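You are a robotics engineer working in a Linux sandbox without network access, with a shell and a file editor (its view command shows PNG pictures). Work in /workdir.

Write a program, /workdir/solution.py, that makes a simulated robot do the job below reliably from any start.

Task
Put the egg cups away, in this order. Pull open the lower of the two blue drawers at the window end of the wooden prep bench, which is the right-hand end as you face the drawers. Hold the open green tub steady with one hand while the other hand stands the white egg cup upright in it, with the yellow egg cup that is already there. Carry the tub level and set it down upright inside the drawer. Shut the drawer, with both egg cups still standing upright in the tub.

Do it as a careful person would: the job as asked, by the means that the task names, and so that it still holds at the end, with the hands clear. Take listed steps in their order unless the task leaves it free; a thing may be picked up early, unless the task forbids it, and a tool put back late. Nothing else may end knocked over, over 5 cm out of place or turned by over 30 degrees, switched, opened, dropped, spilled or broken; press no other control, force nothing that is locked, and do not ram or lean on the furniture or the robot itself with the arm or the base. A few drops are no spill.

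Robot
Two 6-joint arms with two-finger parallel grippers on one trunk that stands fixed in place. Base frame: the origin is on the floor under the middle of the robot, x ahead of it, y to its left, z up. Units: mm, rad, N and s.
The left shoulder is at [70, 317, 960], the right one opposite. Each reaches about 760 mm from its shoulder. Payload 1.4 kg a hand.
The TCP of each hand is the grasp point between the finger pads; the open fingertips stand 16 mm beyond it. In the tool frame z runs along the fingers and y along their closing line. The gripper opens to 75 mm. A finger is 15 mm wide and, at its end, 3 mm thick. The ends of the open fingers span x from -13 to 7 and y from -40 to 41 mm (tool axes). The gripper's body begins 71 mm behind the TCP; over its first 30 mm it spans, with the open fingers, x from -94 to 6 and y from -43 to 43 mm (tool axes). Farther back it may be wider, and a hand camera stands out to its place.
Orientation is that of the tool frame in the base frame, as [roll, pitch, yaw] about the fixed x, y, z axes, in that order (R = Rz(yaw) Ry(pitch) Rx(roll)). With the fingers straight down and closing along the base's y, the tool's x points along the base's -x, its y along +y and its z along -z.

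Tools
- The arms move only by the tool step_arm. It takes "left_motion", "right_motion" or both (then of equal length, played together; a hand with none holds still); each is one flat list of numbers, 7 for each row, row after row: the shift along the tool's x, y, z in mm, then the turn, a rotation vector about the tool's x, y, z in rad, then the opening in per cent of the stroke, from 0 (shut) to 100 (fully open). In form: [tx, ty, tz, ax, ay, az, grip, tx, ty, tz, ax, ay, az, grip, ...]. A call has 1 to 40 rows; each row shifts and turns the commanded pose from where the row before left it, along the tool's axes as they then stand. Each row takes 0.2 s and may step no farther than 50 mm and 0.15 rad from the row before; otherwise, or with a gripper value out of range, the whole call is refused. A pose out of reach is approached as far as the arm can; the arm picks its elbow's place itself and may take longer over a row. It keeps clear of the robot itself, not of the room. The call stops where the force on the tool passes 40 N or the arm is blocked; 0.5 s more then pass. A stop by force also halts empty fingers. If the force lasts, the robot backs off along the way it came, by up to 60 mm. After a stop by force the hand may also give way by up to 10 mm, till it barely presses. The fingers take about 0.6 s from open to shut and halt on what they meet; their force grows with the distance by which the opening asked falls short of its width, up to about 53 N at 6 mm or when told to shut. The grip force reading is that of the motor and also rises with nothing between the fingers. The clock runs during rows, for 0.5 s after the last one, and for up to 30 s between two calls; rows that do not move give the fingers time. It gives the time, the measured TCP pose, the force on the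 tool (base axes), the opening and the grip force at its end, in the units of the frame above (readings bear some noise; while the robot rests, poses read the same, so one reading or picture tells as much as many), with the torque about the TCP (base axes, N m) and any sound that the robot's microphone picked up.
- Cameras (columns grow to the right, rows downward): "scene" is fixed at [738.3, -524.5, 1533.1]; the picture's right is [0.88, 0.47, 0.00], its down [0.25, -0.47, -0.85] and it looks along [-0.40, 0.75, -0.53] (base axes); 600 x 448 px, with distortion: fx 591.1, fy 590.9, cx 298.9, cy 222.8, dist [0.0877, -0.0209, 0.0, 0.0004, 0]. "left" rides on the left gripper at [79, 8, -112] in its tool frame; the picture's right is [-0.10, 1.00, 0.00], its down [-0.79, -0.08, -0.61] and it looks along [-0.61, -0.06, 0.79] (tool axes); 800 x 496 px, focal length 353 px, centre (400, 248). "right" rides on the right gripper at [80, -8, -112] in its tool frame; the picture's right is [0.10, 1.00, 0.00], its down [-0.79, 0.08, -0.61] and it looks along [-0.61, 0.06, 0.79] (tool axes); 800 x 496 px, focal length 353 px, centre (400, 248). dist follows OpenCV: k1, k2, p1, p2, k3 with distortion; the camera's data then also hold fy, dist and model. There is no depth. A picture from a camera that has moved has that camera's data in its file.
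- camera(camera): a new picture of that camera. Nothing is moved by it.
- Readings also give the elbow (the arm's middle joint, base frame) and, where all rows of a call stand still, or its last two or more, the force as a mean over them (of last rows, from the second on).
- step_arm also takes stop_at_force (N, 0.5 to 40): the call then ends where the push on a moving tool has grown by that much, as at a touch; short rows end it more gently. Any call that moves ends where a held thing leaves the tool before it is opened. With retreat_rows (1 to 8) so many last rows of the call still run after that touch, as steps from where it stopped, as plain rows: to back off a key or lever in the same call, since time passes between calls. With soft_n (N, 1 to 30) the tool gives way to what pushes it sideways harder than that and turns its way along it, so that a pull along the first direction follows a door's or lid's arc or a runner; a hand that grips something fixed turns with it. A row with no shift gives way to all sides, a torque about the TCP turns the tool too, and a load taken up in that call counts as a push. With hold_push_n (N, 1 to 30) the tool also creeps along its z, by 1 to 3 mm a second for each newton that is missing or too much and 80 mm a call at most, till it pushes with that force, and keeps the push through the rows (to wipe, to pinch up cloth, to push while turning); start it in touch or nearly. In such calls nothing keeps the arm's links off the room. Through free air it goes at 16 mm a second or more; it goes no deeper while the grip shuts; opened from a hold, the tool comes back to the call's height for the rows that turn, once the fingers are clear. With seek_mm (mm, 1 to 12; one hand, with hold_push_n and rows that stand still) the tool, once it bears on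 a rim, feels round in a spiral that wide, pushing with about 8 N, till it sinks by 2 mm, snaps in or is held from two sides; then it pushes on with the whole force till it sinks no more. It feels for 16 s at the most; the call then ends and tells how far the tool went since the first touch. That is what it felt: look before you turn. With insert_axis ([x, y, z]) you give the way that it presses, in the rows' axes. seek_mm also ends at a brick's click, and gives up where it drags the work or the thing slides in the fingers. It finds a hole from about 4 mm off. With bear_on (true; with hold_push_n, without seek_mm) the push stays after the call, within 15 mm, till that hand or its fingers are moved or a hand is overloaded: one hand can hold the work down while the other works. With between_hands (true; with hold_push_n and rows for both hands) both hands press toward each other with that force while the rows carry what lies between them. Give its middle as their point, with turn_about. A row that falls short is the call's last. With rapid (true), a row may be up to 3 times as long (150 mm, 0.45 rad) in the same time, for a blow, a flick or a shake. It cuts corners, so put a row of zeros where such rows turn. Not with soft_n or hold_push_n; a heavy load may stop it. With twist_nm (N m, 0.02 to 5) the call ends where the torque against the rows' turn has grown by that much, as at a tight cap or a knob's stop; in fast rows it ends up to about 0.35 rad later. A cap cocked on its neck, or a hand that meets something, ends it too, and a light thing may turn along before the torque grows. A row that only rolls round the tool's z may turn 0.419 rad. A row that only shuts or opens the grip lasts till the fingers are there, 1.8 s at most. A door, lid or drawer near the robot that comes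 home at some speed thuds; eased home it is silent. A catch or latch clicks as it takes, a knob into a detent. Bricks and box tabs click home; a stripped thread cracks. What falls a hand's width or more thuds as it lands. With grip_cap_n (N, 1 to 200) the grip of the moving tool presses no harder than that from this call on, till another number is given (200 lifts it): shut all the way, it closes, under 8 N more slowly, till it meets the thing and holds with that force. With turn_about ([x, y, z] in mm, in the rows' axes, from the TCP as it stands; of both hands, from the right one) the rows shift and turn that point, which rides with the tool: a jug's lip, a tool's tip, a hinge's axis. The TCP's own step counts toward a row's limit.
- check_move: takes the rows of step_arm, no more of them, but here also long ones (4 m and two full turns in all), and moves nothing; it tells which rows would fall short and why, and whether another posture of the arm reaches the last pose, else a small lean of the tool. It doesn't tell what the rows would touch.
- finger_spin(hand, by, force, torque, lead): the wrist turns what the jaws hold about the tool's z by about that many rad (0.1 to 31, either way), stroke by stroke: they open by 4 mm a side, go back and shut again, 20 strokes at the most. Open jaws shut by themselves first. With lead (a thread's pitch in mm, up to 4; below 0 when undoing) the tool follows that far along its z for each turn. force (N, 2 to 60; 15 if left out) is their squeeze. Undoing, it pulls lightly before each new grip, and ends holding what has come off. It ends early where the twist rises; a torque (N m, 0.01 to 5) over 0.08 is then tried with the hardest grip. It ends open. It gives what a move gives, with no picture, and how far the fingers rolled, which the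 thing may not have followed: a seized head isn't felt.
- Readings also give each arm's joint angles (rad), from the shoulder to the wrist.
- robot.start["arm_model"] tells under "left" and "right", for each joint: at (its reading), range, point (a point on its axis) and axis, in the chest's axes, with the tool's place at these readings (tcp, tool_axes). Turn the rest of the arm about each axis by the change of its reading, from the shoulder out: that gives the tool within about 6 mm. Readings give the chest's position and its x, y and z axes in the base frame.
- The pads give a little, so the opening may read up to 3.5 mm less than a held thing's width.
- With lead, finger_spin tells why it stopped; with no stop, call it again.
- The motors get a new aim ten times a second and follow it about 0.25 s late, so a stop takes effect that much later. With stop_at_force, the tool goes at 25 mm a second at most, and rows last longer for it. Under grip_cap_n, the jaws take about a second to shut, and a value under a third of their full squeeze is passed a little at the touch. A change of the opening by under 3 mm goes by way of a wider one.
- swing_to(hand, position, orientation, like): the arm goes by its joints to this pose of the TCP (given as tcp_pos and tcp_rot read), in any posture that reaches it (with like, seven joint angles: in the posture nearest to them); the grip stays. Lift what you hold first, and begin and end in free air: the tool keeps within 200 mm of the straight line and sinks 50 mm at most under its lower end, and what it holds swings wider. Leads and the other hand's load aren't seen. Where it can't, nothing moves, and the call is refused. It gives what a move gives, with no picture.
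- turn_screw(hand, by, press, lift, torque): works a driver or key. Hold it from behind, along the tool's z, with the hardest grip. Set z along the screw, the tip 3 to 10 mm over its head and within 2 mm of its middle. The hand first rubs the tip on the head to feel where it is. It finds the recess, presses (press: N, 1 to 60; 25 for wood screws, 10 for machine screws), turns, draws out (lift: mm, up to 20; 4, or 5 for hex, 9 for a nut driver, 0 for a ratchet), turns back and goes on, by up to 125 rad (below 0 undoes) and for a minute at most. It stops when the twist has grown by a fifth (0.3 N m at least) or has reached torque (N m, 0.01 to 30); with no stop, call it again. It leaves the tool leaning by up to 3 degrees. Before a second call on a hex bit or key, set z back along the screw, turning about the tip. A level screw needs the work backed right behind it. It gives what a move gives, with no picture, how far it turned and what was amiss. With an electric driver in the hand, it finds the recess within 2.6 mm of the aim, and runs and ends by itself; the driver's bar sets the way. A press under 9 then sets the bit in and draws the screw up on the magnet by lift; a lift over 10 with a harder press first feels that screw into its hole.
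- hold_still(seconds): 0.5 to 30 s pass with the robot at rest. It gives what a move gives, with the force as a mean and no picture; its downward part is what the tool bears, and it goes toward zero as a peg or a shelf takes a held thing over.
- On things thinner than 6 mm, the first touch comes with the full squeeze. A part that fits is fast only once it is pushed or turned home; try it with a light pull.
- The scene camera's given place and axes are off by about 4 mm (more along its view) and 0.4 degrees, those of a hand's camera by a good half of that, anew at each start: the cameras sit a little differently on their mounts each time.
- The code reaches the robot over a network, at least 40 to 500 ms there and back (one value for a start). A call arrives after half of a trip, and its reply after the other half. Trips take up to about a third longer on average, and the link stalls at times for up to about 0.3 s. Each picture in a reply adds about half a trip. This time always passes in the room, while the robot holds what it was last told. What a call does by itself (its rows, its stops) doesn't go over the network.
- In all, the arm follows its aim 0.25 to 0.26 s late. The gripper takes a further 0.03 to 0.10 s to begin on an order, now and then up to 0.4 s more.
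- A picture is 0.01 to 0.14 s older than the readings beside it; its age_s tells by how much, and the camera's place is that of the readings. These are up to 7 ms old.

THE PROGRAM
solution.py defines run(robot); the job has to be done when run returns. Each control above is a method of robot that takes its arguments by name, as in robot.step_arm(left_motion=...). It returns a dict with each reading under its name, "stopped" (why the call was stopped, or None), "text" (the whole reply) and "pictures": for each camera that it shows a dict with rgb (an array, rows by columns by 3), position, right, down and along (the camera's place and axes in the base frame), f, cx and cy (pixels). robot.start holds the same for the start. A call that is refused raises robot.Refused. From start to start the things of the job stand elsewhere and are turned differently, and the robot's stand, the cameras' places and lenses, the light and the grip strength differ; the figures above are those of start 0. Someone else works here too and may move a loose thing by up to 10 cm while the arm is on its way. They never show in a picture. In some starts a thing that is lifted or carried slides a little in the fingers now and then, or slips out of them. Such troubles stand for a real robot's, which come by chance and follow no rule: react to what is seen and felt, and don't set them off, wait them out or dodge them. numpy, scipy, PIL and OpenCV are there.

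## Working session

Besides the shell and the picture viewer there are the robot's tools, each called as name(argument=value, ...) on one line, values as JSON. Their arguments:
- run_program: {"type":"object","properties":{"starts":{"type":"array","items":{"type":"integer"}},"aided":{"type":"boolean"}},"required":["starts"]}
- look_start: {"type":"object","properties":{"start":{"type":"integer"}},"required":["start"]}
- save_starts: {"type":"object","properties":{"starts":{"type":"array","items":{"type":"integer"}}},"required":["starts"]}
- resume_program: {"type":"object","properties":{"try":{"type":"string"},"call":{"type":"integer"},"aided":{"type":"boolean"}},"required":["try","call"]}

Start 0 reads:
clock: 0.0
left_tcp_pos: [159.5, 537.6, 884.7]
left_tcp_rot: [-3.131, -0.002, -3.139]
left_wrist_force: [0.6, -0.6, 0.2]
left_wrist_torque: [-0.02, -0.01, 0.02]
left_gripper_width: 74.8
left_grasp_force: 0.1
left_joint angles: [-1.028, 0.105, 0.0, 2.105, 0.942, 1.567, -1.026]
left_elbow: [83.4, 341.2, 1219.7]
right_tcp_pos: [399.2, -302.5, 884.4]
right_tcp_rot: [-3.134, 0.007, -3.14]
right_wrist_force: [0.2, -0.5, 1.2]
right_wrist_torque: [0.0, -0.03, 0.05]
right_gripper_width: 75.0
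right_grasp_force: 0.1
right_joint angles: [-0.003, 0.468, 0.0, 1.627, 1.038, 1.578, -0.005]
right_elbow: [197.0, -297.4, 1194.6]
chest position: [0.1, 0.0, 960.1]
chest axes: [[1.0, 0.0, 0.0], [0.0, 1.0, 0.0], [0.0, 0.0, 1.0]]
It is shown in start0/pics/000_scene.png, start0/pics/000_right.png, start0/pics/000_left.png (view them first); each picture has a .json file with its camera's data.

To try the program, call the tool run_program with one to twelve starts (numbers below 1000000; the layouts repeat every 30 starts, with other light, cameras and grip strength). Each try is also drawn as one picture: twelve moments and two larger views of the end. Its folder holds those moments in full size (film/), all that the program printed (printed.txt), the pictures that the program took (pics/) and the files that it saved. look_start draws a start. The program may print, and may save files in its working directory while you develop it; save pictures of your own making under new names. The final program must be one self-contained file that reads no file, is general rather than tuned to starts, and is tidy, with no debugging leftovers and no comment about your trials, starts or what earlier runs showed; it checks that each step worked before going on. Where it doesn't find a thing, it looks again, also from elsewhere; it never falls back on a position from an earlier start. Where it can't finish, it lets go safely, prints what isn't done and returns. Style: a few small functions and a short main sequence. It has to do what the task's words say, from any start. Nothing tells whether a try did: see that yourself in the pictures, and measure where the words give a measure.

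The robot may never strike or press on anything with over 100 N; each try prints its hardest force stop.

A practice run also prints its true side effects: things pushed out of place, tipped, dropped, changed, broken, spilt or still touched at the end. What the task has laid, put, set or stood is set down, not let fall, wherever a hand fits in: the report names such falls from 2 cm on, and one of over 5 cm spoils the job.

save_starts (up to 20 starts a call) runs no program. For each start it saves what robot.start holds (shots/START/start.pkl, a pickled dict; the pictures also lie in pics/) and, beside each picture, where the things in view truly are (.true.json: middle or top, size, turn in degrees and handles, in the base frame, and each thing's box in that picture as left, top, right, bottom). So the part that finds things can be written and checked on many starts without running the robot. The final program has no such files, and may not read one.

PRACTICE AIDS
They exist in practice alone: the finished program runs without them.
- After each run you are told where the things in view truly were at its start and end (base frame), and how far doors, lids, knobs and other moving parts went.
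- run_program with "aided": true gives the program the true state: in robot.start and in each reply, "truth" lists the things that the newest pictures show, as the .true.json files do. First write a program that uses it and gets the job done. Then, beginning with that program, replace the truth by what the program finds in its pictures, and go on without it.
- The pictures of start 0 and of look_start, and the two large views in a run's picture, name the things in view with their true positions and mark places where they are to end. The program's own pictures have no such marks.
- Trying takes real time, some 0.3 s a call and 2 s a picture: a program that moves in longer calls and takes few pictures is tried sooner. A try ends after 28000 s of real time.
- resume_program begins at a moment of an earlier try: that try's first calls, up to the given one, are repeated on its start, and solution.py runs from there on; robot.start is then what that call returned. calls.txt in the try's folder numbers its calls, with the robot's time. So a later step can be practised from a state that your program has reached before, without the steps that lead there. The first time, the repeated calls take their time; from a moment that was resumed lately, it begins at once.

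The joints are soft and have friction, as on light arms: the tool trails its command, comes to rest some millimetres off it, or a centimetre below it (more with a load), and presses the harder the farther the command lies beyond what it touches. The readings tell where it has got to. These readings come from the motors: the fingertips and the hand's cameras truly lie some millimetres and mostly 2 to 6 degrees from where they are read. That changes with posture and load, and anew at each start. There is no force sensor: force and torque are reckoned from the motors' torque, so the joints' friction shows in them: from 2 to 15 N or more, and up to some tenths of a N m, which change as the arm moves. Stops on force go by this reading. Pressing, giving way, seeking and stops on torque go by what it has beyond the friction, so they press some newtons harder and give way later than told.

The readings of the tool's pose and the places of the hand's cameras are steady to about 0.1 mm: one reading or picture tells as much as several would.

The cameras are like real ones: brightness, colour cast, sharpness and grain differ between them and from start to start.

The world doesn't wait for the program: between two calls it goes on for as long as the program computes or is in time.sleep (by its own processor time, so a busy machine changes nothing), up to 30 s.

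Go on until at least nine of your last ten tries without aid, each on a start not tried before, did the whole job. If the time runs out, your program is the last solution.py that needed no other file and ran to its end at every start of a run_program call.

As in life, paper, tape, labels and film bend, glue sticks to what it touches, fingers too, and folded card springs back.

```bash
cd /workdir; ls -laR . | head -50; cat start0/pics/*.json; nproc; free -g; python3 -V
```

```text
.:
total 16
drwxr-xr-x  4 agent agent 4096 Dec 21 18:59 .
drwxr-xr-x 22 root  root  4096 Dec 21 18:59 ..
drwxr-xr-x  2 agent agent 4096 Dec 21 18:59 pics
drwxr-xr-x  3 agent agent 4096 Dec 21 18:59 start0

./pics:
total 8
drwxr-xr-x 2 agent agent 4096 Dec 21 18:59 .
drwxr-xr-x 4 agent agent 4096 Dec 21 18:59 ..

./start0:
total 12
drwxr-xr-x 3 agent agent 4096 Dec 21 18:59 .
drwxr-xr-x 4 agent agent 4096 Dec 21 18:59 ..
drwxr-xr-x 2 agent agent 4096 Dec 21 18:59 pics

./start0/pics:
total 1372
drwxr-xr-x 2 agent agent   4096 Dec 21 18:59 .
drwxr-xr-x 3 agent agent   4096 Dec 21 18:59 ..
-rw-r--r-- 1 agent agent    196 Jan  1  1970 000_left.json
-rw-r--r-- 1 agent agent 492379 Jan  1  1970 000_left.png
-rw-r--r-- 1 agent agent    195 Jan  1  1970 000_right.json
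-rw-r--r-- 1 agent agent 474640 Jan  1  1970 000_right.png
-rw-r--r-- 1 agent agent    267 Jan  1  1970 000_scene.json
-rw-r--r-- 1 agent agent 410310 Jan  1  1970 000_scene.png
{"position": [80.8, 546.9, 996.7], "right": [0.0955, 0.9954, -0.0106], "down": [0.7892, -0.0693, 0.6102], "along": [0.6066, -0.0666, -0.7922], "f": 353.3, "cx": 400.0, "cy": 248.0, "age_s": 0.092}{"position": [318.3, -309.3, 996.0], "right": [-0.0992, 0.995, -0.0084], "down": [0.7827, 0.0832, 0.6167], "along": [0.6143, 0.0545, -0.7871], "f": 353.3, "cx": 400.0, "cy": 248.0, "age_s": 0.09}{"position": [738.3, -524.5, 1533.1], "right": [0.883, 0.4694, 0.0], "down": [0.2473, -0.4651, -0.85], "along": [-0.399, 0.7505, -0.5268], "f": 591.1, "cx": 298.9, "cy": 222.8, "fy": 590.9, "dist": [0.0877, -0.0209, 0.0, 0.0004, 0], "model": "radial", "age_s": 0.101}2
               total        used        free      shared  buff/cache   available
Mem:               3           0           3           0           0           3
Swap:              0           0           0
Python 3.13.15
```

View /workdir/start0/pics/000_scene.png

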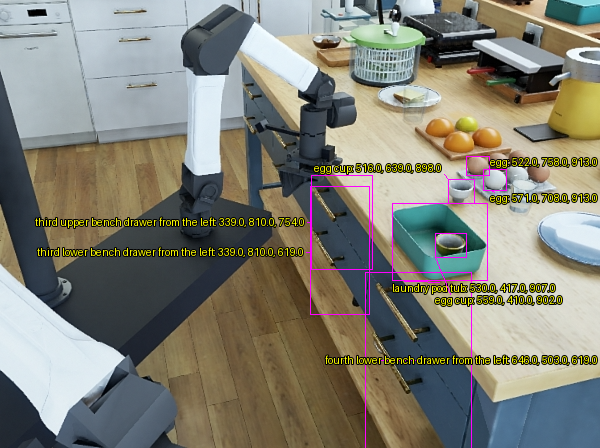

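View /workdir/start0/pics/000_right.png

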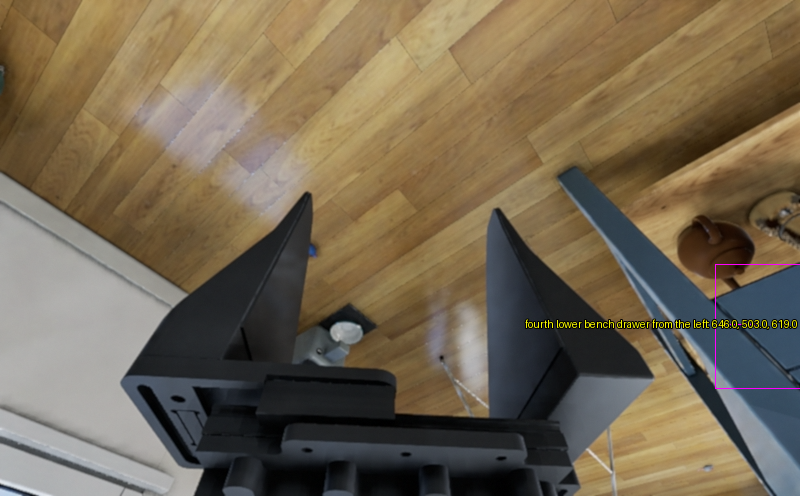

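View /workdir/start0/pics/000_left.png

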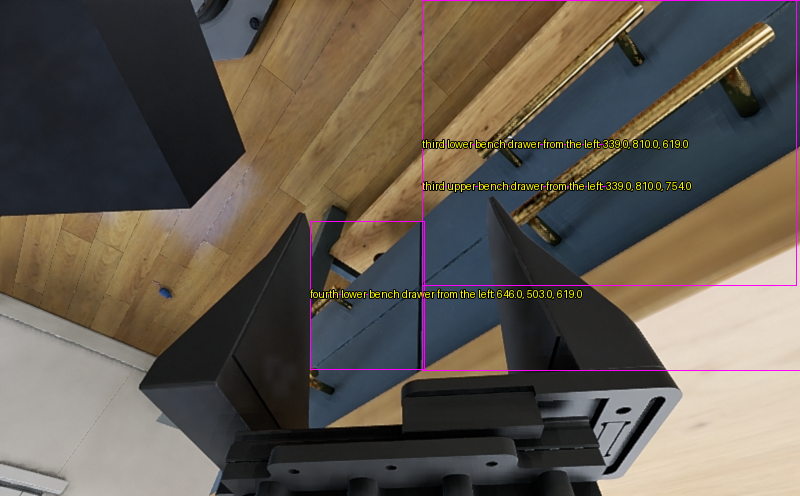

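save_starts(starts=[0,1,2,3,4,5,6,7,8,9,10,11,12,13,14,15,16,17,18,19])

```text
shots/0: start.pkl, pics/000_scene.true.json, pics/000_right.true.json, pics/000_left.true.json
shots/1: start.pkl, pics/000_scene.true.json, pics/000_right.true.json, pics/000_left.true.json
shots/2: start.pkl, pics/000_scene.true.json, pics/000_right.true.json, pics/000_left.true.json
shots/3: start.pkl, pics/000_scene.true.json, pics/000_right.true.json, pics/000_left.true.json
shots/4: start.pkl, pics/000_scene.true.json, pics/000_right.true.json, pics/000_left.true.json
shots/5: start.pkl, pics/000_scene.true.json, pics/000_right.true.json, pics/000_left.true.json
shots/6: start.pkl, pics/000_scene.true.json, pics/000_right.true.json, pics/000_left.true.json
shots/7: start.pkl, pics/000_scene.true.json, pics/000_right.true.json, pics/000_left.true.json
shots/8: start.pkl, pics/000_scene.true.json, pics/000_right.true.json, pics/000_left.true.json
shots/9: start.pkl, pics/000_scene.true.json, pics/000_right.true.json, pics/000_left.true.json
shots/10: start.pkl, pics/000_scene.true.json, pics/000_right.true.json, pics/000_left.true.json
shots/11: start.pkl, pics/000_scene.true.json, pics/000_right.true.json, pics/000_left.true.json
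shots/12: start.pkl, pics/000_scene.true.json, pics/000_right.true.json, pics/000_left.true.json
start 13: the simulator could not run this start; take another
shots/14: start.pkl, pics/000_scene.true.json, pics/000_right.true.json, pics/000_left.true.json
shots/15: start.pkl, pics/000_scene.true.json, pics/000_right.true.json, pics/000_left.true.json
shots/16: start.pkl, pics/000_scene.true.json, pics/000_right.true.json, pics/000_left.true.json
shots/17: start.pkl, pics/000_scene.true.json, pics/000_right.true.json, pics/000_left.true.json
shots/18: start.pkl, pics/000_scene.true.json, pics/000_right.true.json, pics/000_left.true.json
shots/19: start.pkl, pics/000_scene.true.json, pics/000_right.true.json, pics/000_left.true.json
```

look_start(start=1)

```text
clock: 0.0
left_tcp_pos: [396.6, 300.8, 885.4]
left_tcp_rot: [-3.135, 0.0, -3.14]
left_wrist_force: [-0.1, 0.0, 0.5]
left_wrist_torque: [0.03, 0.0, -0.03]
left_gripper_width: 74.9
left_grasp_force: 0.0
left_joint angles: [-0.005, 0.466, 0.0, 1.627, 1.049, 1.564, -0.003]
left_elbow: [199.0, 302.1, 1197.8]
right_tcp_pos: [397.9, -300.8, 884.5]
right_tcp_rot: [3.136, 0.003, -3.141]
right_wrist_force: [-0.2, 0.6, -0.1]
right_wrist_torque: [0.0, 0.0, 0.0]
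right_gripper_width: 75.2
right_grasp_force: 0.1
right_joint angles: [-0.005, 0.468, 0.0, 1.628, 1.044, 1.566, -0.005]
right_elbow: [200.0, -301.0, 1198.8]
chest position: [0.0, -0.0, 959.9]
chest axes: [[1.0, 0.0, 0.0], [0.0, 1.0, 0.0], [0.0, 0.0, 1.0]]
pictures: runs/002_start1/pics/000_scene.png, runs/002_start1/pics/000_right.png, runs/002_start1/pics/000_left.png
```

```bash
cd /workdir; ls shots/0 shots/0/pics; cat shots/0/pics/*.true.json; python3 -c "
import pickle
d=pickle.load(open('shots/0/start.pkl','rb'))
for k,v in d.items():
    if k=='pictures':
        for c,p in v.items():
            print(c,{a:(b if a!='rgb' else b.shape) for a,b in p.items()})
    else: print(k,':',v)
"
```

```text
shots/0:
pics
start.pkl

shots/0/pics:
000_left.json
000_left.png
000_left.true.json
000_right.json
000_right.png
000_right.true.json
000_scene.json
000_scene.png
000_scene.true.json
{"time_s": 0.0, "things": [{"name": "fourth lower bench drawer from the left", "centre": [646.0, 503.0, 619.0], "handles": [[490.0, 347.0, 638.0]], "moves": "slides", "axis": [-0.71, -0.71, 0.0], "now": 0.0, "shut_open": [0.0, 405.0], "box": [310, 221, 424, 369]}, {"name": "egg cup", "centre": [516.0, 639.0, 898.0], "size": [54.0, 51.0, 37.0], "yaw": 95.0, "tilt": 0, "foot_top_z": [880.0, 917.0]}, {"name": "laundry pod tub", "centre": [530.0, 417.0, 907.0], "size": [170.0, 120.0, 55.0], "yaw": 135.0, "tilt": 0, "foot_top_z": [880.0, 935.0]}, {"name": "pod tub", "top": [530.0, 417.0, 884.0], "size": [156.0, 106.0], "yaw": 135.0}, {"name": "third upper bench drawer from the left", "centre": [339.0, 810.0, 754.0], "handles": [[183.0, 654.0, 772.0]], "moves": "slides", "axis": [-0.71, -0.71, 0.0], "now": 0.0, "shut_open": [0.0, 405.0], "box": [422, 0, 800, 370]}, {"name": "egg cup", "centre": [559.0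, 410.0, 902.0], "size": [54.0, 51.0, 37.0], "yaw": 135.0, "tilt": 0, "foot_top_z": [884.0, 921.0]}, {"name": "third lower bench drawer from the left", "centre": [339.0, 810.0, 619.0], "handles": [[183.0, 654.0, 638.0]], "moves": "slides", "axis": [-0.71, -0.71, 0.0], "now": -0.0, "shut_open": [0.0, 405.0], "box": [422, 0, 796, 285]}, {"name": "egg", "centre": [522.0, 758.0, 913.0], "size": [43.0, 43.0, 57.0], "yaw": -39.0, "tilt": 96, "foot_top_z": [888.0, 938.0]}, {"name": "egg", "centre": [571.0, 708.0, 913.0], "size": [43.0, 43.0, 57.0], "yaw": -37.0, "tilt": 96, "foot_top_z": [888.0, 937.0]}]}{"time_s": 0.0, "things": [{"name": "fourth lower bench drawer from the left", "centre": [646.0, 503.0, 619.0], "handles": [[490.0, 347.0, 638.0]], "moves": "slides", "axis": [-0.71, -0.71, 0.0], "now": 0.0, "shut_open": [0.0, 405.0], "box": [715, 264, 800, 388]}, {"name": "egg cup", "centre": [516.0, 639.0, 898.0], "size": [54.0, 51.0, 37.0], "yaw": 95.0, "tilt": 0, "foot_top_z": [880.0, 917.0]}, {"name": "laundry pod tub", "centre": [530.0, 417.0, 907.0], "size": [170.0, 120.0, 55.0], "yaw": 135.0, "tilt": 0, "foot_top_z": [880.0, 935.0]}, {"name": "pod tub", "top": [530.0, 417.0, 884.0], "size": [156.0, 106.0], "yaw": 135.0}, {"name": "third upper bench drawer from the left", "centre": [339.0, 810.0, 754.0], "handles": [[183.0, 654.0, 772.0]], "moves": "slides", "axis": [-0.71, -0.71, 0.0], "now": 0.0, "shut_open": [0.0, 405.0]}, {"name": "egg cup", "centre": [559.0, 410.0, 902.0], "size": [54.0, 51.0, 37.0], "yaw": 135.0, "tilt": 0, "foot_top_z": [884.0, 921.0]}, {"name": "third lower bench drawer from the left", "centre": [339.0, 810.0, 619.0], "handles": [[183.0, 654.0, 638.0]], "moves": "slides", "axis": [-0.71, -0.71, 0.0], "now": -0.0, "shut_open": [0.0, 405.0]}, {"name":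 "egg", "centre": [522.0, 758.0, 913.0], "size": [43.0, 43.0, 57.0], "yaw": -39.0, "tilt": 96, "foot_top_z": [888.0, 938.0]}, {"name": "egg", "centre": [571.0, 708.0, 913.0], "size": [43.0, 43.0, 57.0], "yaw": -37.0, "tilt": 96, "foot_top_z": [888.0, 937.0]}]}{"time_s": 0.0, "things": [{"name": "fourth lower bench drawer from the left", "centre": [646.0, 503.0, 619.0], "handles": [[490.0, 347.0, 638.0]], "moves": "slides", "axis": [-0.71, -0.71, 0.0], "now": 0.0, "shut_open": [0.0, 405.0], "box": [365, 272, 471, 451]}, {"name": "egg cup", "centre": [516.0, 639.0, 898.0], "size": [54.0, 51.0, 37.0], "yaw": 95.0, "tilt": 0, "foot_top_z": [880.0, 917.0], "box": [448, 179, 474, 203]}, {"name": "laundry pod tub", "centre": [530.0, 417.0, 907.0], "size": [170.0, 120.0, 55.0], "yaw": 135.0, "tilt": 0, "foot_top_z": [880.0, 935.0], "box": [392, 203, 487, 280]}, {"name": "pod tub", "top": [530.0, 417.0, 884.0], "size": [156.0, 106.0], "yaw": 135.0}, {"name": "third upper bench drawer from the left", "centre": [339.0, 810.0, 754.0], "handles": [[183.0, 654.0, 772.0]], "moves": "slides", "axis": [-0.71, -0.71, 0.0], "now": 0.0, "shut_open": [0.0, 405.0], "box": [311, 175, 372, 269]}, {"name": "egg cup", "centre": [559.0, 410.0, 902.0], "size": [54.0, 51.0, 37.0], "yaw": 135.0, "tilt": 0, "foot_top_z": [884.0, 921.0], "box": [435, 233, 466, 257]}, {"name": "third lower bench drawer from the left", "centre": [339.0, 810.0, 619.0], "handles": [[183.0, 654.0, 638.0]], "moves": "slides", "axis": [-0.71, -0.71, 0.0], "now": -0.0, "shut_open": [0.0, 405.0], "box": [310, 186, 369, 314]}, {"name": "egg", "centre": [522.0, 758.0, 913.0], "size": [43.0, 43.0, 57.0], "yaw": -39.0, "tilt": 96, "foot_top_z": [888.0, 938.0], "box": [466, 156, 489, 175]}, {"name": "egg", "centre": [571.0, 708.0, 913.0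], "size": [43.0, 43.0, 57.0], "yaw": -37.0, "tilt": 96, "foot_top_z": [888.0, 937.0], "box": [483, 169, 506, 190]}]}stopped : None
text : clock: 0.0
left_tcp_pos: [159.5, 537.6, 884.7]
left_tcp_rot: [-3.131, -0.002, -3.139]
left_wrist_force: [0.6, -0.6, 0.2]
left_wrist_torque: [-0.02, -0.01, 0.02]
left_gripper_width: 74.8
left_grasp_force: 0.1
left_joint angles: [-1.028, 0.105, 0.0, 2.105, 0.942, 1.567, -1.026]
left_elbow: [83.4, 341.2, 1219.7]
right_tcp_pos: [399.2, -302.5, 884.4]
right_tcp_rot: [-3.134, 0.007, -3.14]
right_wrist_force: [0.2, -0.5, 1.2]
right_wrist_torque: [0.0, -0.03, 0.05]
right_gripper_width: 75.0
right_grasp_force: 0.1
right_joint angles: [-0.003, 0.468, 0.0, 1.627, 1.038, 1.578, -0.005]
right_elbow: [197.0, -297.4, 1194.6]
chest position: [0.1, 0.0, 960.1]
chest axes: [[1.0, 0.0, 0.0], [0.0, 1.0, 0.0], [0.0, 0.0, 1.0]]
clock : 0.0
left_tcp_pos : [159.5, 537.6, 884.7]
left_tcp_rot : [-3.131, -0.002, -3.139]
left_wrist_force : [0.6, -0.6, 0.2]
left_wrist_torque : [-0.02, -0.01, 0.02]
left_gripper_width : 74.8
left_grasp_force : 0.1
left_joint angles : [-1.028, 0.105, 0.0, 2.105, 0.942, 1.567, -1.026]
left_elbow : [83.4, 341.2, 1219.7]
right_tcp_pos : [399.2, -302.5, 884.4]
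right_tcp_rot : [-3.134, 0.007, -3.14]
right_wrist_force : [0.2, -0.5, 1.2]
right_wrist_torque : [0.0, -0.03, 0.05]
right_gripper_width : 75.0
right_grasp_force : 0.1
right_joint angles : [-0.003, 0.468, 0.0, 1.627, 1.038, 1.578, -0.005]
right_elbow : [197.0, -297.4, 1194.6]
chest position : [0.1, 0.0, 960.1]
chest axes : [[1.0, 0.0, 0.0], [0.0, 1.0, 0.0], [0.0, 0.0, 1.0]]
scene {'position': array([ 738.3, -524.5, 1533.1]), 'right': array([0.883 , 0.4694, 0.    ]), 'down': array([ 0.2473, -0.4651, -0.85  ]), 'along': array([-0.399 ,  0.7505, -0.5268]), 'f': 591.1, 'cx': 298.9, 'cy': 222.8, 'fy': 590.9, 'dist': array([ 0.0877, -0.0209,  0.    ,  0.0004,  0.    ]), 'model': 'radial', 'age_s': 0.101, 'rgb': (448, 600, 3)}
right {'position': array([ 318.3, -309.3,  996. ]), 'right': array([-0.0992,  0.995 , -0.0084]), 'down': array([0.7827, 0.0832, 0.6167]), 'along': array([ 0.6143,  0.0545, -0.7871]), 'f': 353.3, 'cx': 400.0, 'cy': 248.0, 'age_s': 0.09, 'rgb': (496, 800, 3)}
left {'position': array([ 80.8, 546.9, 996.7]), 'right': array([ 0.0955,  0.9954, -0.0106]), 'down': array([ 0.7892, -0.0693,  0.6102]), 'along': array([ 0.6066, -0.0666, -0.7922]), 'f': 353.3, 'cx': 400.0, 'cy': 248.0, 'age_s': 0.092, 'rgb': (496, 800, 3)}
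arm_model : {'left': {'at': [-1.02852, 0.10402, 0.0, 2.10434, 0.943, 1.56783, -1.02625], 'range': [[-2.58309, 3.01942], [-1.53589, 2.05949], [0.0, 0.0], [0.03491, 3.05433], [-1.53589, 1.53589], [0.03491, 3.10669], [-2.05949, 2.05949]], 'point': [[60.0, 300.0, -40.9], [70.3, 317.1, 0.0], [70.3, 317.1, 0.0], [84.5, 340.6, 262.6], [204.5, 539.8, 165.0], [224.5, 573.0, 90.6], [204.0, 538.8, 55.7]], 'axis': [[0.0, 0.0, -1.0], [-0.8565, 0.5161, 0.0], [0.0, 0.0, 0.0], [-0.8565, 0.5161, 0.0], [-0.8565, 0.5161, 0.0], [0.5161, 0.8565, -0.0097], [0.0025, 0.0099, 0.9999]], 'slides': [False, False, False, False, False, False, False], 'tcp': [159.7, 537.5, -75.2], 'tool_axes': [[-1.0, -0.0023, 0.0025], [-0.0023, 1.0, -0.0099], [-0.0025, -0.0099, -0.9999]]}, 'right': {'at': [-0.00279, 0.46827, 0.0, 1.62612, 1.03934, 1.5783, -0.00506], 'range': [[-2.58309, 3.01942], [-1.53589, 2.05949], [0.0, 0.0], [0.03491, 3.05433], [-1.53589, 1.53589], [0.03491, 3.10669], [-2.05949, 2.05949]], 'point': [[60.0, -300.0, -40.9], [80.0, -300.0, 0.0], [80.0, -300.0, 0.0], [199.2, -300.4, 235.6], [441.3, -301.1, 165.0], [481.4, -301.2, 91.3], [442.2, -301.3, 55.7]], 'axis': [[0.0, 0.0, 1.0], [0.0028, 1.0, 0.0], [0.0, 0.0, 0.0], [0.0028, 1.0, 0.0], [0.0028, 1.0, 0.0], [-1.0, 0.0028, -0.0078], [0.0078, -0.0076, -0.9999]], 'slides': [False, False, False, False, False, False, False], 'tcp': [399.2, -302.4, -75.6], 'tool_axes': [[-1.0, -0.0022, -0.0078], [-0.0021, 1.0, -0.0076], [0.0078, -0.0076, -0.9999]]}}
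```

View /workdir/runs/002_start1/pics/000_scene.png

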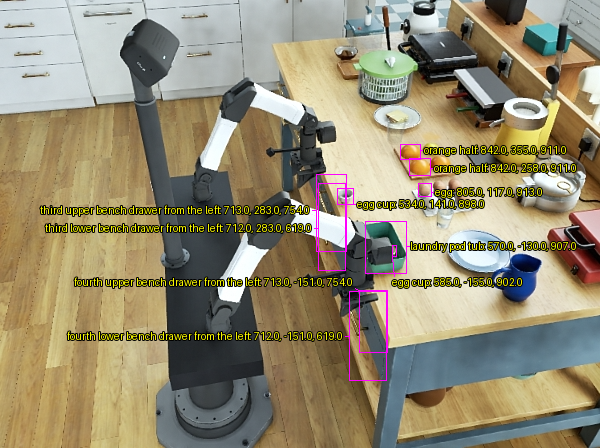

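save_starts(starts=[20,21,22,23,24,25,26,27,28,29,43])

```text
shots/20: start.pkl, pics/000_scene.true.json, pics/000_right.true.json, pics/000_left.true.json
shots/21: start.pkl, pics/000_scene.true.json, pics/000_right.true.json, pics/000_left.true.json
shots/22: start.pkl, pics/000_scene.true.json, pics/000_right.true.json, pics/000_left.true.json
shots/23: start.pkl, pics/000_scene.true.json, pics/000_right.true.json, pics/000_left.true.json
shots/24: start.pkl, pics/000_scene.true.json, pics/000_right.true.json, pics/000_left.true.json
shots/25: start.pkl, pics/000_scene.true.json, pics/000_right.true.json, pics/000_left.true.json
shots/26: start.pkl, pics/000_scene.true.json, pics/000_right.true.json, pics/000_left.true.json
shots/27: start.pkl, pics/000_scene.true.json, pics/000_right.true.json, pics/000_left.true.json
shots/28: start.pkl, pics/000_scene.true.json, pics/000_right.true.json, pics/000_left.true.json
shots/29: start.pkl, pics/000_scene.true.json, pics/000_right.true.json, pics/000_left.true.json
shots/43: start.pkl, pics/000_scene.true.json, pics/000_right.true.json, pics/000_left.true.json
```

```bash
cd /workdir; mkdir -p dev; cat > dev/tab.py <<'E'
import pickle,json,glob,os,numpy as np
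from PIL import Image,ImageDraw
ss=sorted(int(x) for x in os.listdir('shots'))
ims=[]
for s in ss:
    d=pickle.load(open(f'shots/{s}/start.pkl','rb'))
    t=json.load(open(f'shots/{s}/pics/000_scene.true.json'))['things']
    print('---',s,'L',d['left_tcp_pos'],'R',d['right_tcp_pos'],'cam',d['scene']['position'] if 'scene' in d else d['pictures']['scene']['position'],d['pictures']['scene']['f'],d['pictures']['scene']['rgb'].shape)
    for x in t:
        if x['name'].startswith('fourth lower') : print('   drawer',x['centre'],x['handles'],x['axis'],x['shut_open'])
        if x['name'] in('egg cup','laundry pod tub'): print('  ',x['name'],x['centre'],x['size'],x['yaw'],x['foot_top_z'])
    im=Image.fromarray(d['pictures']['scene']['rgb']); ImageDraw.Draw(im).text((5,5),str(s),fill=(255,0,0)); ims.append(im)
for k in range(0,len(ims),9):
    M=Image.new('RGB',(1800,448*3))
    for i,im in enumerate(ims[k:k+9]): M.paste(im,((i%3)*600,(i//3)*448))
    M.save(f'dev/mont{k//9}.png')
E
python3 dev/tab.py
```

```text
--- 0 L [159.5, 537.6, 884.7] R [399.2, -302.5, 884.4] cam [ 738.3 -524.5 1533.1] 591.1 (448, 600, 3)
   drawer [646.0, 503.0, 619.0] [[490.0, 347.0, 638.0]] [-0.71, -0.71, 0.0] [0.0, 405.0]
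   egg cup [516.0, 639.0, 898.0] [54.0, 51.0, 37.0] 95.0 [880.0, 917.0]
   laundry pod tub [530.0, 417.0, 907.0] [170.0, 120.0, 55.0] 135.0 [880.0, 935.0]
   egg cup [559.0, 410.0, 902.0] [54.0, 51.0, 37.0] 135.0 [884.0, 921.0]
--- 1 L [396.6, 300.8, 885.4] R [397.9, -300.8, 884.5] cam [   64.2 -1378.   2143. ] 591.1 (448, 600, 3)
   drawer [712.0, -151.0, 619.0] [[492.0, -151.0, 638.0]] [-1.0, 0.0, 0.0] [0.0, 405.0]
   egg cup [534.0, 141.0, 898.0] [54.0, 51.0, 37.0] -120.0 [880.0, 917.0]
   laundry pod tub [570.0, -130.0, 907.0] [170.0, 120.0, 55.0] 90.0 [880.0, 935.0]
   egg cup [585.0, -155.0, 902.0] [54.0, 51.0, 37.0] 90.0 [884.0, 921.0]
--- 2 L [394.1, 303.3, 891.4] R [396.9, -301.8, 884.0] cam [  75.7 -635.6 1714.6] 548.3 (448, 600, 3)
   drawer [762.0, -101.0, 619.0] [[542.0, -101.0, 638.0]] [-1.0, 0.0, 0.0] [0.0, 405.0]
   egg cup [638.0, 166.0, 898.0] [54.0, 51.0, 37.0] -106.0 [880.0, 917.0]
   laundry pod tub [620.0, -80.0, 907.0] [170.0, 120.0, 55.0] 90.0 [880.0, 935.0]
   egg cup [635.0, -105.0, 902.0] [54.0, 51.0, 37.0] 90.0 [884.0, 921.0]
--- 3 L [396.7, 300.7, 884.5] R [397.0, -299.7, 884.1] cam [ 158.9  565.5 1805. ] 581.7 (448, 600, 3)
   drawer [762.0, -101.0, 619.0] [[542.0, -101.0, 638.0]] [-1.0, 0.0, 0.0] [0.0, 405.0]
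   egg cup [673.0, 224.0, 898.0] [54.0, 51.0, 37.0] 132.0 [880.0, 917.0]
   laundry pod tub [620.0, -80.0, 907.0] [170.0, 120.0, 55.0] 90.0 [880.0, 935.0]
   egg cup [635.0, -105.0, 902.0] [54.0, 51.0, 37.0] 90.0 [884.0, 921.0]
--- 4 L [396.8, 300.8, 885.0] R [397.7, -303.0, 884.3] cam [ 144.   739.4 1641.8] 591.1 (448, 600, 3)
   drawer [762.0, -51.0, 619.0] [[542.0, -51.0, 638.0]] [-1.0, 0.0, 0.0] [0.0, 405.0]
   egg cup [579.0, 291.0, 898.0] [54.0, 51.0, 37.0] -85.0 [880.0, 917.0]
   laundry pod tub [620.0, -30.0, 907.0] [170.0, 120.0, 55.0] 90.0 [880.0, 935.0]
   egg cup [635.0, -55.0, 902.0] [54.0, 51.0, 37.0] 90.0 [884.0, 921.0]
--- 5 L [159.2, 539.7, 890.1] R [397.8, -300.1, 884.6] cam [ 687.8 -731.9 1874.7] 591.1 (448, 600, 3)
   drawer [610.0, 467.0, 619.0] [[455.0, 312.0, 638.0]] [-0.71, -0.71, 0.0] [0.0, 405.0]
   egg cup [447.0, 564.0, 898.0] [54.0, 51.0, 37.0] 121.0 [880.0, 917.0]
   laundry pod tub [495.0, 382.0, 907.0] [170.0, 120.0, 55.0] 135.0 [880.0, 935.0]
   egg cup [523.0, 375.0, 902.0] [54.0, 51.0, 37.0] 135.0 [884.0, 921.0]
--- 6 L [397.5, 297.8, 885.1] R [398.1, -302.8, 884.4] cam [-130.6  689.  2027.4] 591.1 (448, 600, 3)
   drawer [762.0, -101.0, 619.0] [[542.0, -101.0, 638.0]] [-1.0, 0.0, 0.0] [0.0, 405.0]
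   egg cup [681.0, 197.0, 898.0] [54.0, 51.0, 37.0] 164.0 [880.0, 917.0]
   laundry pod tub [620.0, -80.0, 907.0] [170.0, 120.0, 55.0] 90.0 [880.0, 935.0]
   egg cup [635.0, -105.0, 902.0] [54.0, 51.0, 37.0] 90.0 [884.0, 921.0]
--- 7 L [398.7, 297.6, 885.4] R [397.9, -299.2, 884.1] cam [ 537.1 1265.8 1644. ] 591.1 (448, 600, 3)
   drawer [812.0, -101.0, 619.0] [[592.0, -101.0, 638.0]] [-1.0, 0.0, 0.0] [0.0, 405.0]
   egg cup [635.0, 224.0, 898.0] [54.0, 51.0, 37.0] 126.0 [880.0, 917.0]
   laundry pod tub [670.0, -80.0, 907.0] [170.0, 120.0, 55.0] 90.0 [880.0, 935.0]
   egg cup [685.0, -105.0, 902.0] [54.0, 51.0, 37.0] 90.0 [884.0, 921.0]
--- 8 L [398.5, 300.0, 885.4] R [397.9, -299.4, 884.5] cam [ 505.  -876.5 1562.3] 591.1 (448, 600, 3)
   drawer [812.0, -51.0, 619.0] [[592.0, -51.0, 638.0]] [-1.0, 0.0, 0.0] [0.0, 405.0]
   egg cup [687.0, 271.0, 898.0] [54.0, 51.0, 37.0] -125.0 [880.0, 917.0]
   laundry pod tub [670.0, -30.0, 907.0] [170.0, 120.0, 55.0] 90.0 [880.0, 935.0]
   egg cup [685.0, -55.0, 902.0] [54.0, 51.0, 37.0] 90.0 [884.0, 921.0]
--- 9 L [397.7, 297.4, 885.2] R [397.8, -299.5, 884.1] cam [ 347.6 1240.7 1675.1] 591.1 (448, 600, 3)
   drawer [712.0, -101.0, 619.0] [[492.0, -101.0, 638.0]] [-1.0, 0.0, 0.0] [0.0, 405.0]
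   egg cup [601.0, 160.0, 898.0] [54.0, 51.0, 37.0] -116.0 [880.0, 917.0]
   laundry pod tub [570.0, -80.0, 907.0] [170.0, 120.0, 55.0] 90.0 [880.0, 935.0]
   egg cup [585.0, -105.0, 902.0] [54.0, 51.0, 37.0] 90.0 [884.0, 921.0]
--- 10 L [398.8, 299.8, 886.1] R [399.1, -300.5, 885.0] cam [ 276.5  657.1 1782.1] 567.9 (448, 600, 3)
   drawer [762.0, -151.0, 619.0] [[542.0, -151.0, 638.0]] [-1.0, 0.0, 0.0] [0.0, 405.0]
   egg cup [698.0, 172.0, 898.0] [54.0, 51.0, 37.0] 119.0 [880.0, 917.0]
   laundry pod tub [620.0, -130.0, 907.0] [170.0, 120.0, 55.0] 90.0 [880.0, 935.0]
   egg cup [635.0, -155.0, 902.0] [54.0, 51.0, 37.0] 90.0 [884.0, 921.0]
--- 11 L [158.8, 539.7, 884.0] R [397.1, -302.4, 884.1] cam [ 378.7 -398.  1723.2] 471.6 (448, 600, 3)
   drawer [681.0, 467.0, 619.0] [[525.0, 312.0, 638.0]] [-0.71, -0.71, 0.0] [0.0, 405.0]
   egg cup [458.0, 583.0, 898.0] [54.0, 51.0, 37.0] 92.0 [880.0, 917.0]
   laundry pod tub [566.0, 382.0, 907.0] [170.0, 120.0, 55.0] 135.0 [880.0, 935.0]
--- 12 L [397.3, 299.8, 885.4] R [397.9, -302.0, 884.3] cam [  -9.9 -888.3 1923.5] 591.1 (448, 600, 3)
   drawer [762.0, -51.0, 619.0] [[542.0, -51.0, 638.0]] [-1.0, 0.0, 0.0] [0.0, 405.0]
   egg cup [627.0, 179.0, 898.0] [54.0, 51.0, 37.0] -3.0 [880.0, 917.0]
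   laundry pod tub [620.0, -30.0, 907.0] [170.0, 120.0, 55.0] 90.0 [880.0, 935.0]
   egg cup [635.0, -55.0, 902.0] [54.0, 51.0, 37.0] 90.0 [884.0, 921.0]
--- 14 L [159.4, 540.7, 887.8] R [397.8, -302.5, 884.4] cam [ 818.8 -308.6 1709.3] 591.1 (448, 600, 3)
   drawer [575.0, 503.0, 619.0] [[419.0, 347.0, 638.0]] [-0.71, -0.71, 0.0] [0.0, 405.0]
   egg cup [477.0, 556.0, 898.0] [54.0, 51.0, 37.0] -39.0 [880.0, 917.0]
   laundry pod tub [460.0, 417.0, 907.0] [170.0, 120.0, 55.0] 135.0 [880.0, 935.0]
   egg cup [488.0, 410.0, 902.0] [54.0, 51.0, 37.0] 135.0 [884.0, 921.0]
--- 15 L [397.5, 300.1, 885.2] R [396.9, -303.3, 884.2] cam [   75.1 -1419.6  2038.5] 591.1 (448, 600, 3)
   drawer [762.0, -101.0, 619.0] [[542.0, -101.0, 638.0]] [-1.0, 0.0, 0.0] [0.0, 405.0]
   egg cup [672.0, 160.0, 898.0] [54.0, 51.0, 37.0] -51.0 [880.0, 917.0]
   laundry pod tub [620.0, -80.0, 907.0] [170.0, 120.0, 55.0] 90.0 [880.0, 935.0]
   egg cup [635.0, -105.0, 902.0] [54.0, 51.0, 37.0] 90.0 [884.0, 921.0]
--- 16 L [396.5, 303.1, 884.6] R [393.3, -299.8, 884.4] cam [  278.7 -1295.5  1615.3] 591.1 (448, 600, 3)
   drawer [762.0, -151.0, 619.0] [[542.0, -151.0, 638.0]] [-1.0, 0.0, 0.0] [0.0, 405.0]
   egg cup [646.0, 137.0, 898.0] [54.0, 51.0, 37.0] -27.0 [880.0, 917.0]
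   laundry pod tub [620.0, -130.0, 907.0] [170.0, 120.0, 55.0] 90.0 [880.0, 935.0]
   egg cup [635.0, -155.0, 902.0] [54.0, 51.0, 37.0] 90.0 [884.0, 921.0]
--- 17 L [396.6, 297.3, 885.3] R [396.7, -299.5, 884.3] cam [  210.4 -1081.9  1835.8] 591.1 (448, 600, 3)
   drawer [712.0, -51.0, 619.0] [[492.0, -51.0, 638.0]] [-1.0, 0.0, 0.0] [0.0, 405.0]
   egg cup [531.0, 168.0, 898.0] [54.0, 51.0, 37.0] 76.0 [880.0, 917.0]
   laundry pod tub [570.0, -30.0, 907.0] [170.0, 120.0, 55.0] 90.0 [880.0, 935.0]
   egg cup [585.0, -55.0, 902.0] [54.0, 51.0, 37.0] 90.0 [884.0, 921.0]
--- 18 L [399.0, 301.4, 885.7] R [398.2, -299.7, 884.6] cam [  251.6 -1209.4  1675.2] 591.1 (448, 600, 3)
   drawer [812.0, -101.0, 619.0] [[592.0, -101.0, 638.0]] [-1.0, 0.0, 0.0] [0.0, 405.0]
   egg cup [710.0, 184.0, 898.0] [54.0, 51.0, 37.0] -4.0 [880.0, 917.0]
   laundry pod tub [670.0, -80.0, 907.0] [170.0, 120.0, 55.0] 90.0 [880.0, 935.0]
   egg cup [685.0, -105.0, 902.0] [54.0, 51.0, 37.0] 90.0 [884.0, 921.0]
--- 19 L [397.5, 299.8, 884.5] R [396.8, -301.7, 884.1] cam [  153.4 -1174.2  1672.2] 591.1 (448, 600, 3)
   drawer [762.0, -51.0, 619.0] [[542.0, -51.0, 638.0]] [-1.0, 0.0, 0.0] [0.0, 405.0]
   egg cup [742.0, 108.0, 898.0] [54.0, 51.0, 37.0] 15.0 [880.0, 917.0]
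   laundry pod tub [620.0, -30.0, 907.0] [170.0, 120.0, 55.0] 90.0 [880.0, 935.0]
   egg cup [635.0, -55.0, 902.0] [54.0, 51.0, 37.0] 90.0 [884.0, 921.0]
--- 20 L [398.1, 301.2, 885.6] R [397.6, -300.3, 884.5] cam [  277.8 -1441.6  2113.6] 591.1 (448, 600, 3)
   drawer [762.0, -151.0, 619.0] [[542.0, -151.0, 638.0]] [-1.0, 0.0, 0.0] [0.0, 405.0]
   egg cup [690.0, 78.0, 898.0] [54.0, 51.0, 37.0] -122.0 [880.0, 917.0]
   laundry pod tub [620.0, -130.0, 907.0] [170.0, 120.0, 55.0] 90.0 [880.0, 935.0]
   egg cup [635.0, -155.0, 902.0] [54.0, 51.0, 37.0] 90.0 [884.0, 921.0]
--- 21 L [394.0, 301.9, 888.7] R [397.1, -299.3, 884.3] cam [ -22.5  730.6 2063.6] 591.1 (448, 600, 3)
   drawer [762.0, -101.0, 619.0] [[542.0, -101.0, 638.0]] [-1.0, 0.0, 0.0] [0.0, 405.0]
   egg cup [764.0, 63.0, 898.0] [54.0, 51.0, 37.0] 165.0 [880.0, 917.0]
   laundry pod tub [620.0, -80.0, 907.0] [170.0, 120.0, 55.0] 90.0 [880.0, 935.0]
   egg cup [635.0, -105.0, 902.0] [54.0, 51.0, 37.0] 90.0 [884.0, 921.0]
--- 22 L [398.2, 301.1, 885.8] R [398.3, -299.8, 884.7] cam [ 237.  -704.5 1718.5] 539.8 (448, 600, 3)
   drawer [712.0, -51.0, 619.0] [[492.0, -51.0, 638.0]] [-1.0, 0.0, 0.0] [0.0, 405.0]
   egg cup [678.0, 206.0, 898.0] [54.0, 51.0, 37.0] -90.0 [880.0, 917.0]
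   laundry pod tub [570.0, -30.0, 907.0] [170.0, 120.0, 55.0] 90.0 [880.0, 935.0]
   egg cup [585.0, -55.0, 902.0] [54.0, 51.0, 37.0] 90.0 [884.0, 921.0]
--- 23 L [397.9, 298.3, 884.9] R [399.7, -299.1, 884.3] cam [ 807.2  615.8 1795.1] 591.1 (448, 600, 3)
   drawer [762.0, -101.0, 619.0] [[542.0, -101.0, 638.0]] [-1.0, 0.0, 0.0] [0.0, 405.0]
   egg cup [607.0, 181.0, 898.0] [54.0, 51.0, 37.0] 85.0 [880.0, 917.0]
   laundry pod tub [620.0, -80.0, 907.0] [170.0, 120.0, 55.0] 90.0 [880.0, 935.0]
   egg cup [635.0, -105.0, 902.0] [54.0, 51.0, 37.0] 90.0 [884.0, 921.0]
--- 24 L [398.6, 300.5, 884.9] R [398.1, -303.0, 884.3] cam [ 113.4  742.7 2112.5] 591.1 (448, 600, 3)
   drawer [762.0, -151.0, 619.0] [[542.0, -151.0, 638.0]] [-1.0, 0.0, 0.0] [0.0, 405.0]
   egg cup [612.0, 105.0, 898.0] [54.0, 51.0, 37.0] 127.0 [880.0, 917.0]
   laundry pod tub [620.0, -130.0, 907.0] [170.0, 120.0, 55.0] 90.0 [880.0, 935.0]
   egg cup [635.0, -155.0, 902.0] [54.0, 51.0, 37.0] 90.0 [884.0, 921.0]
--- 25 L [397.7, 298.4, 884.8] R [397.8, -302.9, 884.4] cam [  169.7 -1132.4  1775.6] 591.1 (448, 600, 3)
   drawer [762.0, -101.0, 619.0] [[542.0, -101.0, 638.0]] [-1.0, 0.0, 0.0] [0.0, 405.0]
   egg cup [679.0, 231.0, 898.0] [54.0, 51.0, 37.0] 24.0 [880.0, 917.0]
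   laundry pod tub [620.0, -80.0, 907.0] [170.0, 120.0, 55.0] 90.0 [880.0, 935.0]
   egg cup [635.0, -105.0, 902.0] [54.0, 51.0, 37.0] 90.0 [884.0, 921.0]
--- 26 L [185.8, 622.6, 898.2] R [398.4, -299.8, 884.4] cam [ 495.9 -458.5 1659.8] 550.0 (448, 600, 3)
   drawer [646.0, 503.0, 619.0] [[490.0, 347.0, 638.0]] [-0.71, -0.71, 0.0] [0.0, 405.0]
   egg cup [476.0, 616.0, 898.0] [54.0, 51.0, 37.0] 88.0 [880.0, 917.0]
   laundry pod tub [530.0, 417.0, 907.0] [170.0, 120.0, 55.0] 135.0 [880.0, 935.0]
   egg cup [559.0, 410.0, 902.0] [54.0, 51.0, 37.0] 135.0 [884.0, 921.0]
--- 27 L [397.0, 298.1, 884.6] R [397.1, -303.1, 884.4] cam [  796.1 -1565.8  1872.1] 591.1 (448, 600, 3)
   drawer [712.0, -101.0, 619.0] [[492.0, -101.0, 638.0]] [-1.0, 0.0, 0.0] [0.0, 405.0]
   egg cup [545.0, 137.0, 898.0] [54.0, 51.0, 37.0] 119.0 [880.0, 917.0]
   laundry pod tub [570.0, -80.0, 907.0] [170.0, 120.0, 55.0] 90.0 [880.0, 935.0]
   egg cup [585.0, -105.0, 902.0] [54.0, 51.0, 37.0] 90.0 [884.0, 921.0]
--- 28 L [397.7, 300.4, 886.0] R [398.9, -301.0, 884.4] cam [ 427.   709.8 1769.2] 591.1 (448, 600, 3)
   drawer [762.0, -151.0, 619.0] [[542.0, -151.0, 638.0]] [-1.0, 0.0, 0.0] [0.0, 405.0]
   egg cup [638.0, 166.0, 898.0] [54.0, 51.0, 37.0] -170.0 [880.0, 917.0]
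   laundry pod tub [620.0, -130.0, 907.0] [170.0, 120.0, 55.0] 90.0 [880.0, 935.0]
   egg cup [635.0, -155.0, 902.0] [54.0, 51.0, 37.0] 90.0 [884.0, 921.0]
--- 29 L [396.3, 299.7, 886.2] R [397.4, -299.4, 884.3] cam [  429.6 -1184.2  1810.6] 591.1 (448, 600, 3)
   drawer [812.0, -151.0, 619.0] [[592.0, -151.0, 638.0]] [-1.0, 0.0, 0.0] [0.0, 405.0]
   egg cup [648.0, 78.0, 898.0] [54.0, 51.0, 37.0] 73.0 [880.0, 917.0]
   laundry pod tub [670.0, -130.0, 907.0] [170.0, 120.0, 55.0] 90.0 [880.0, 935.0]
   egg cup [685.0, -155.0, 902.0] [54.0, 51.0, 37.0] 90.0 [884.0, 921.0]
--- 43 L [161.4, 539.6, 884.1] R [398.2, -300.0, 884.6] cam [ 635.7 -386.6 1709.9] 591.1 (448, 600, 3)
   drawer [610.0, 538.0, 619.0] [[455.0, 383.0, 638.0]] [-0.71, -0.71, 0.0] [0.0, 405.0]
   egg cup [486.0, 626.0, 898.0] [54.0, 51.0, 37.0] 172.0 [880.0, 917.0]
   laundry pod tub [495.0, 453.0, 907.0] [170.0, 120.0, 55.0] 135.0 [880.0, 935.0]
   egg cup [524.0, 446.0, 902.0] [54.0, 51.0, 37.0] 135.0 [884.0, 921.0]
```

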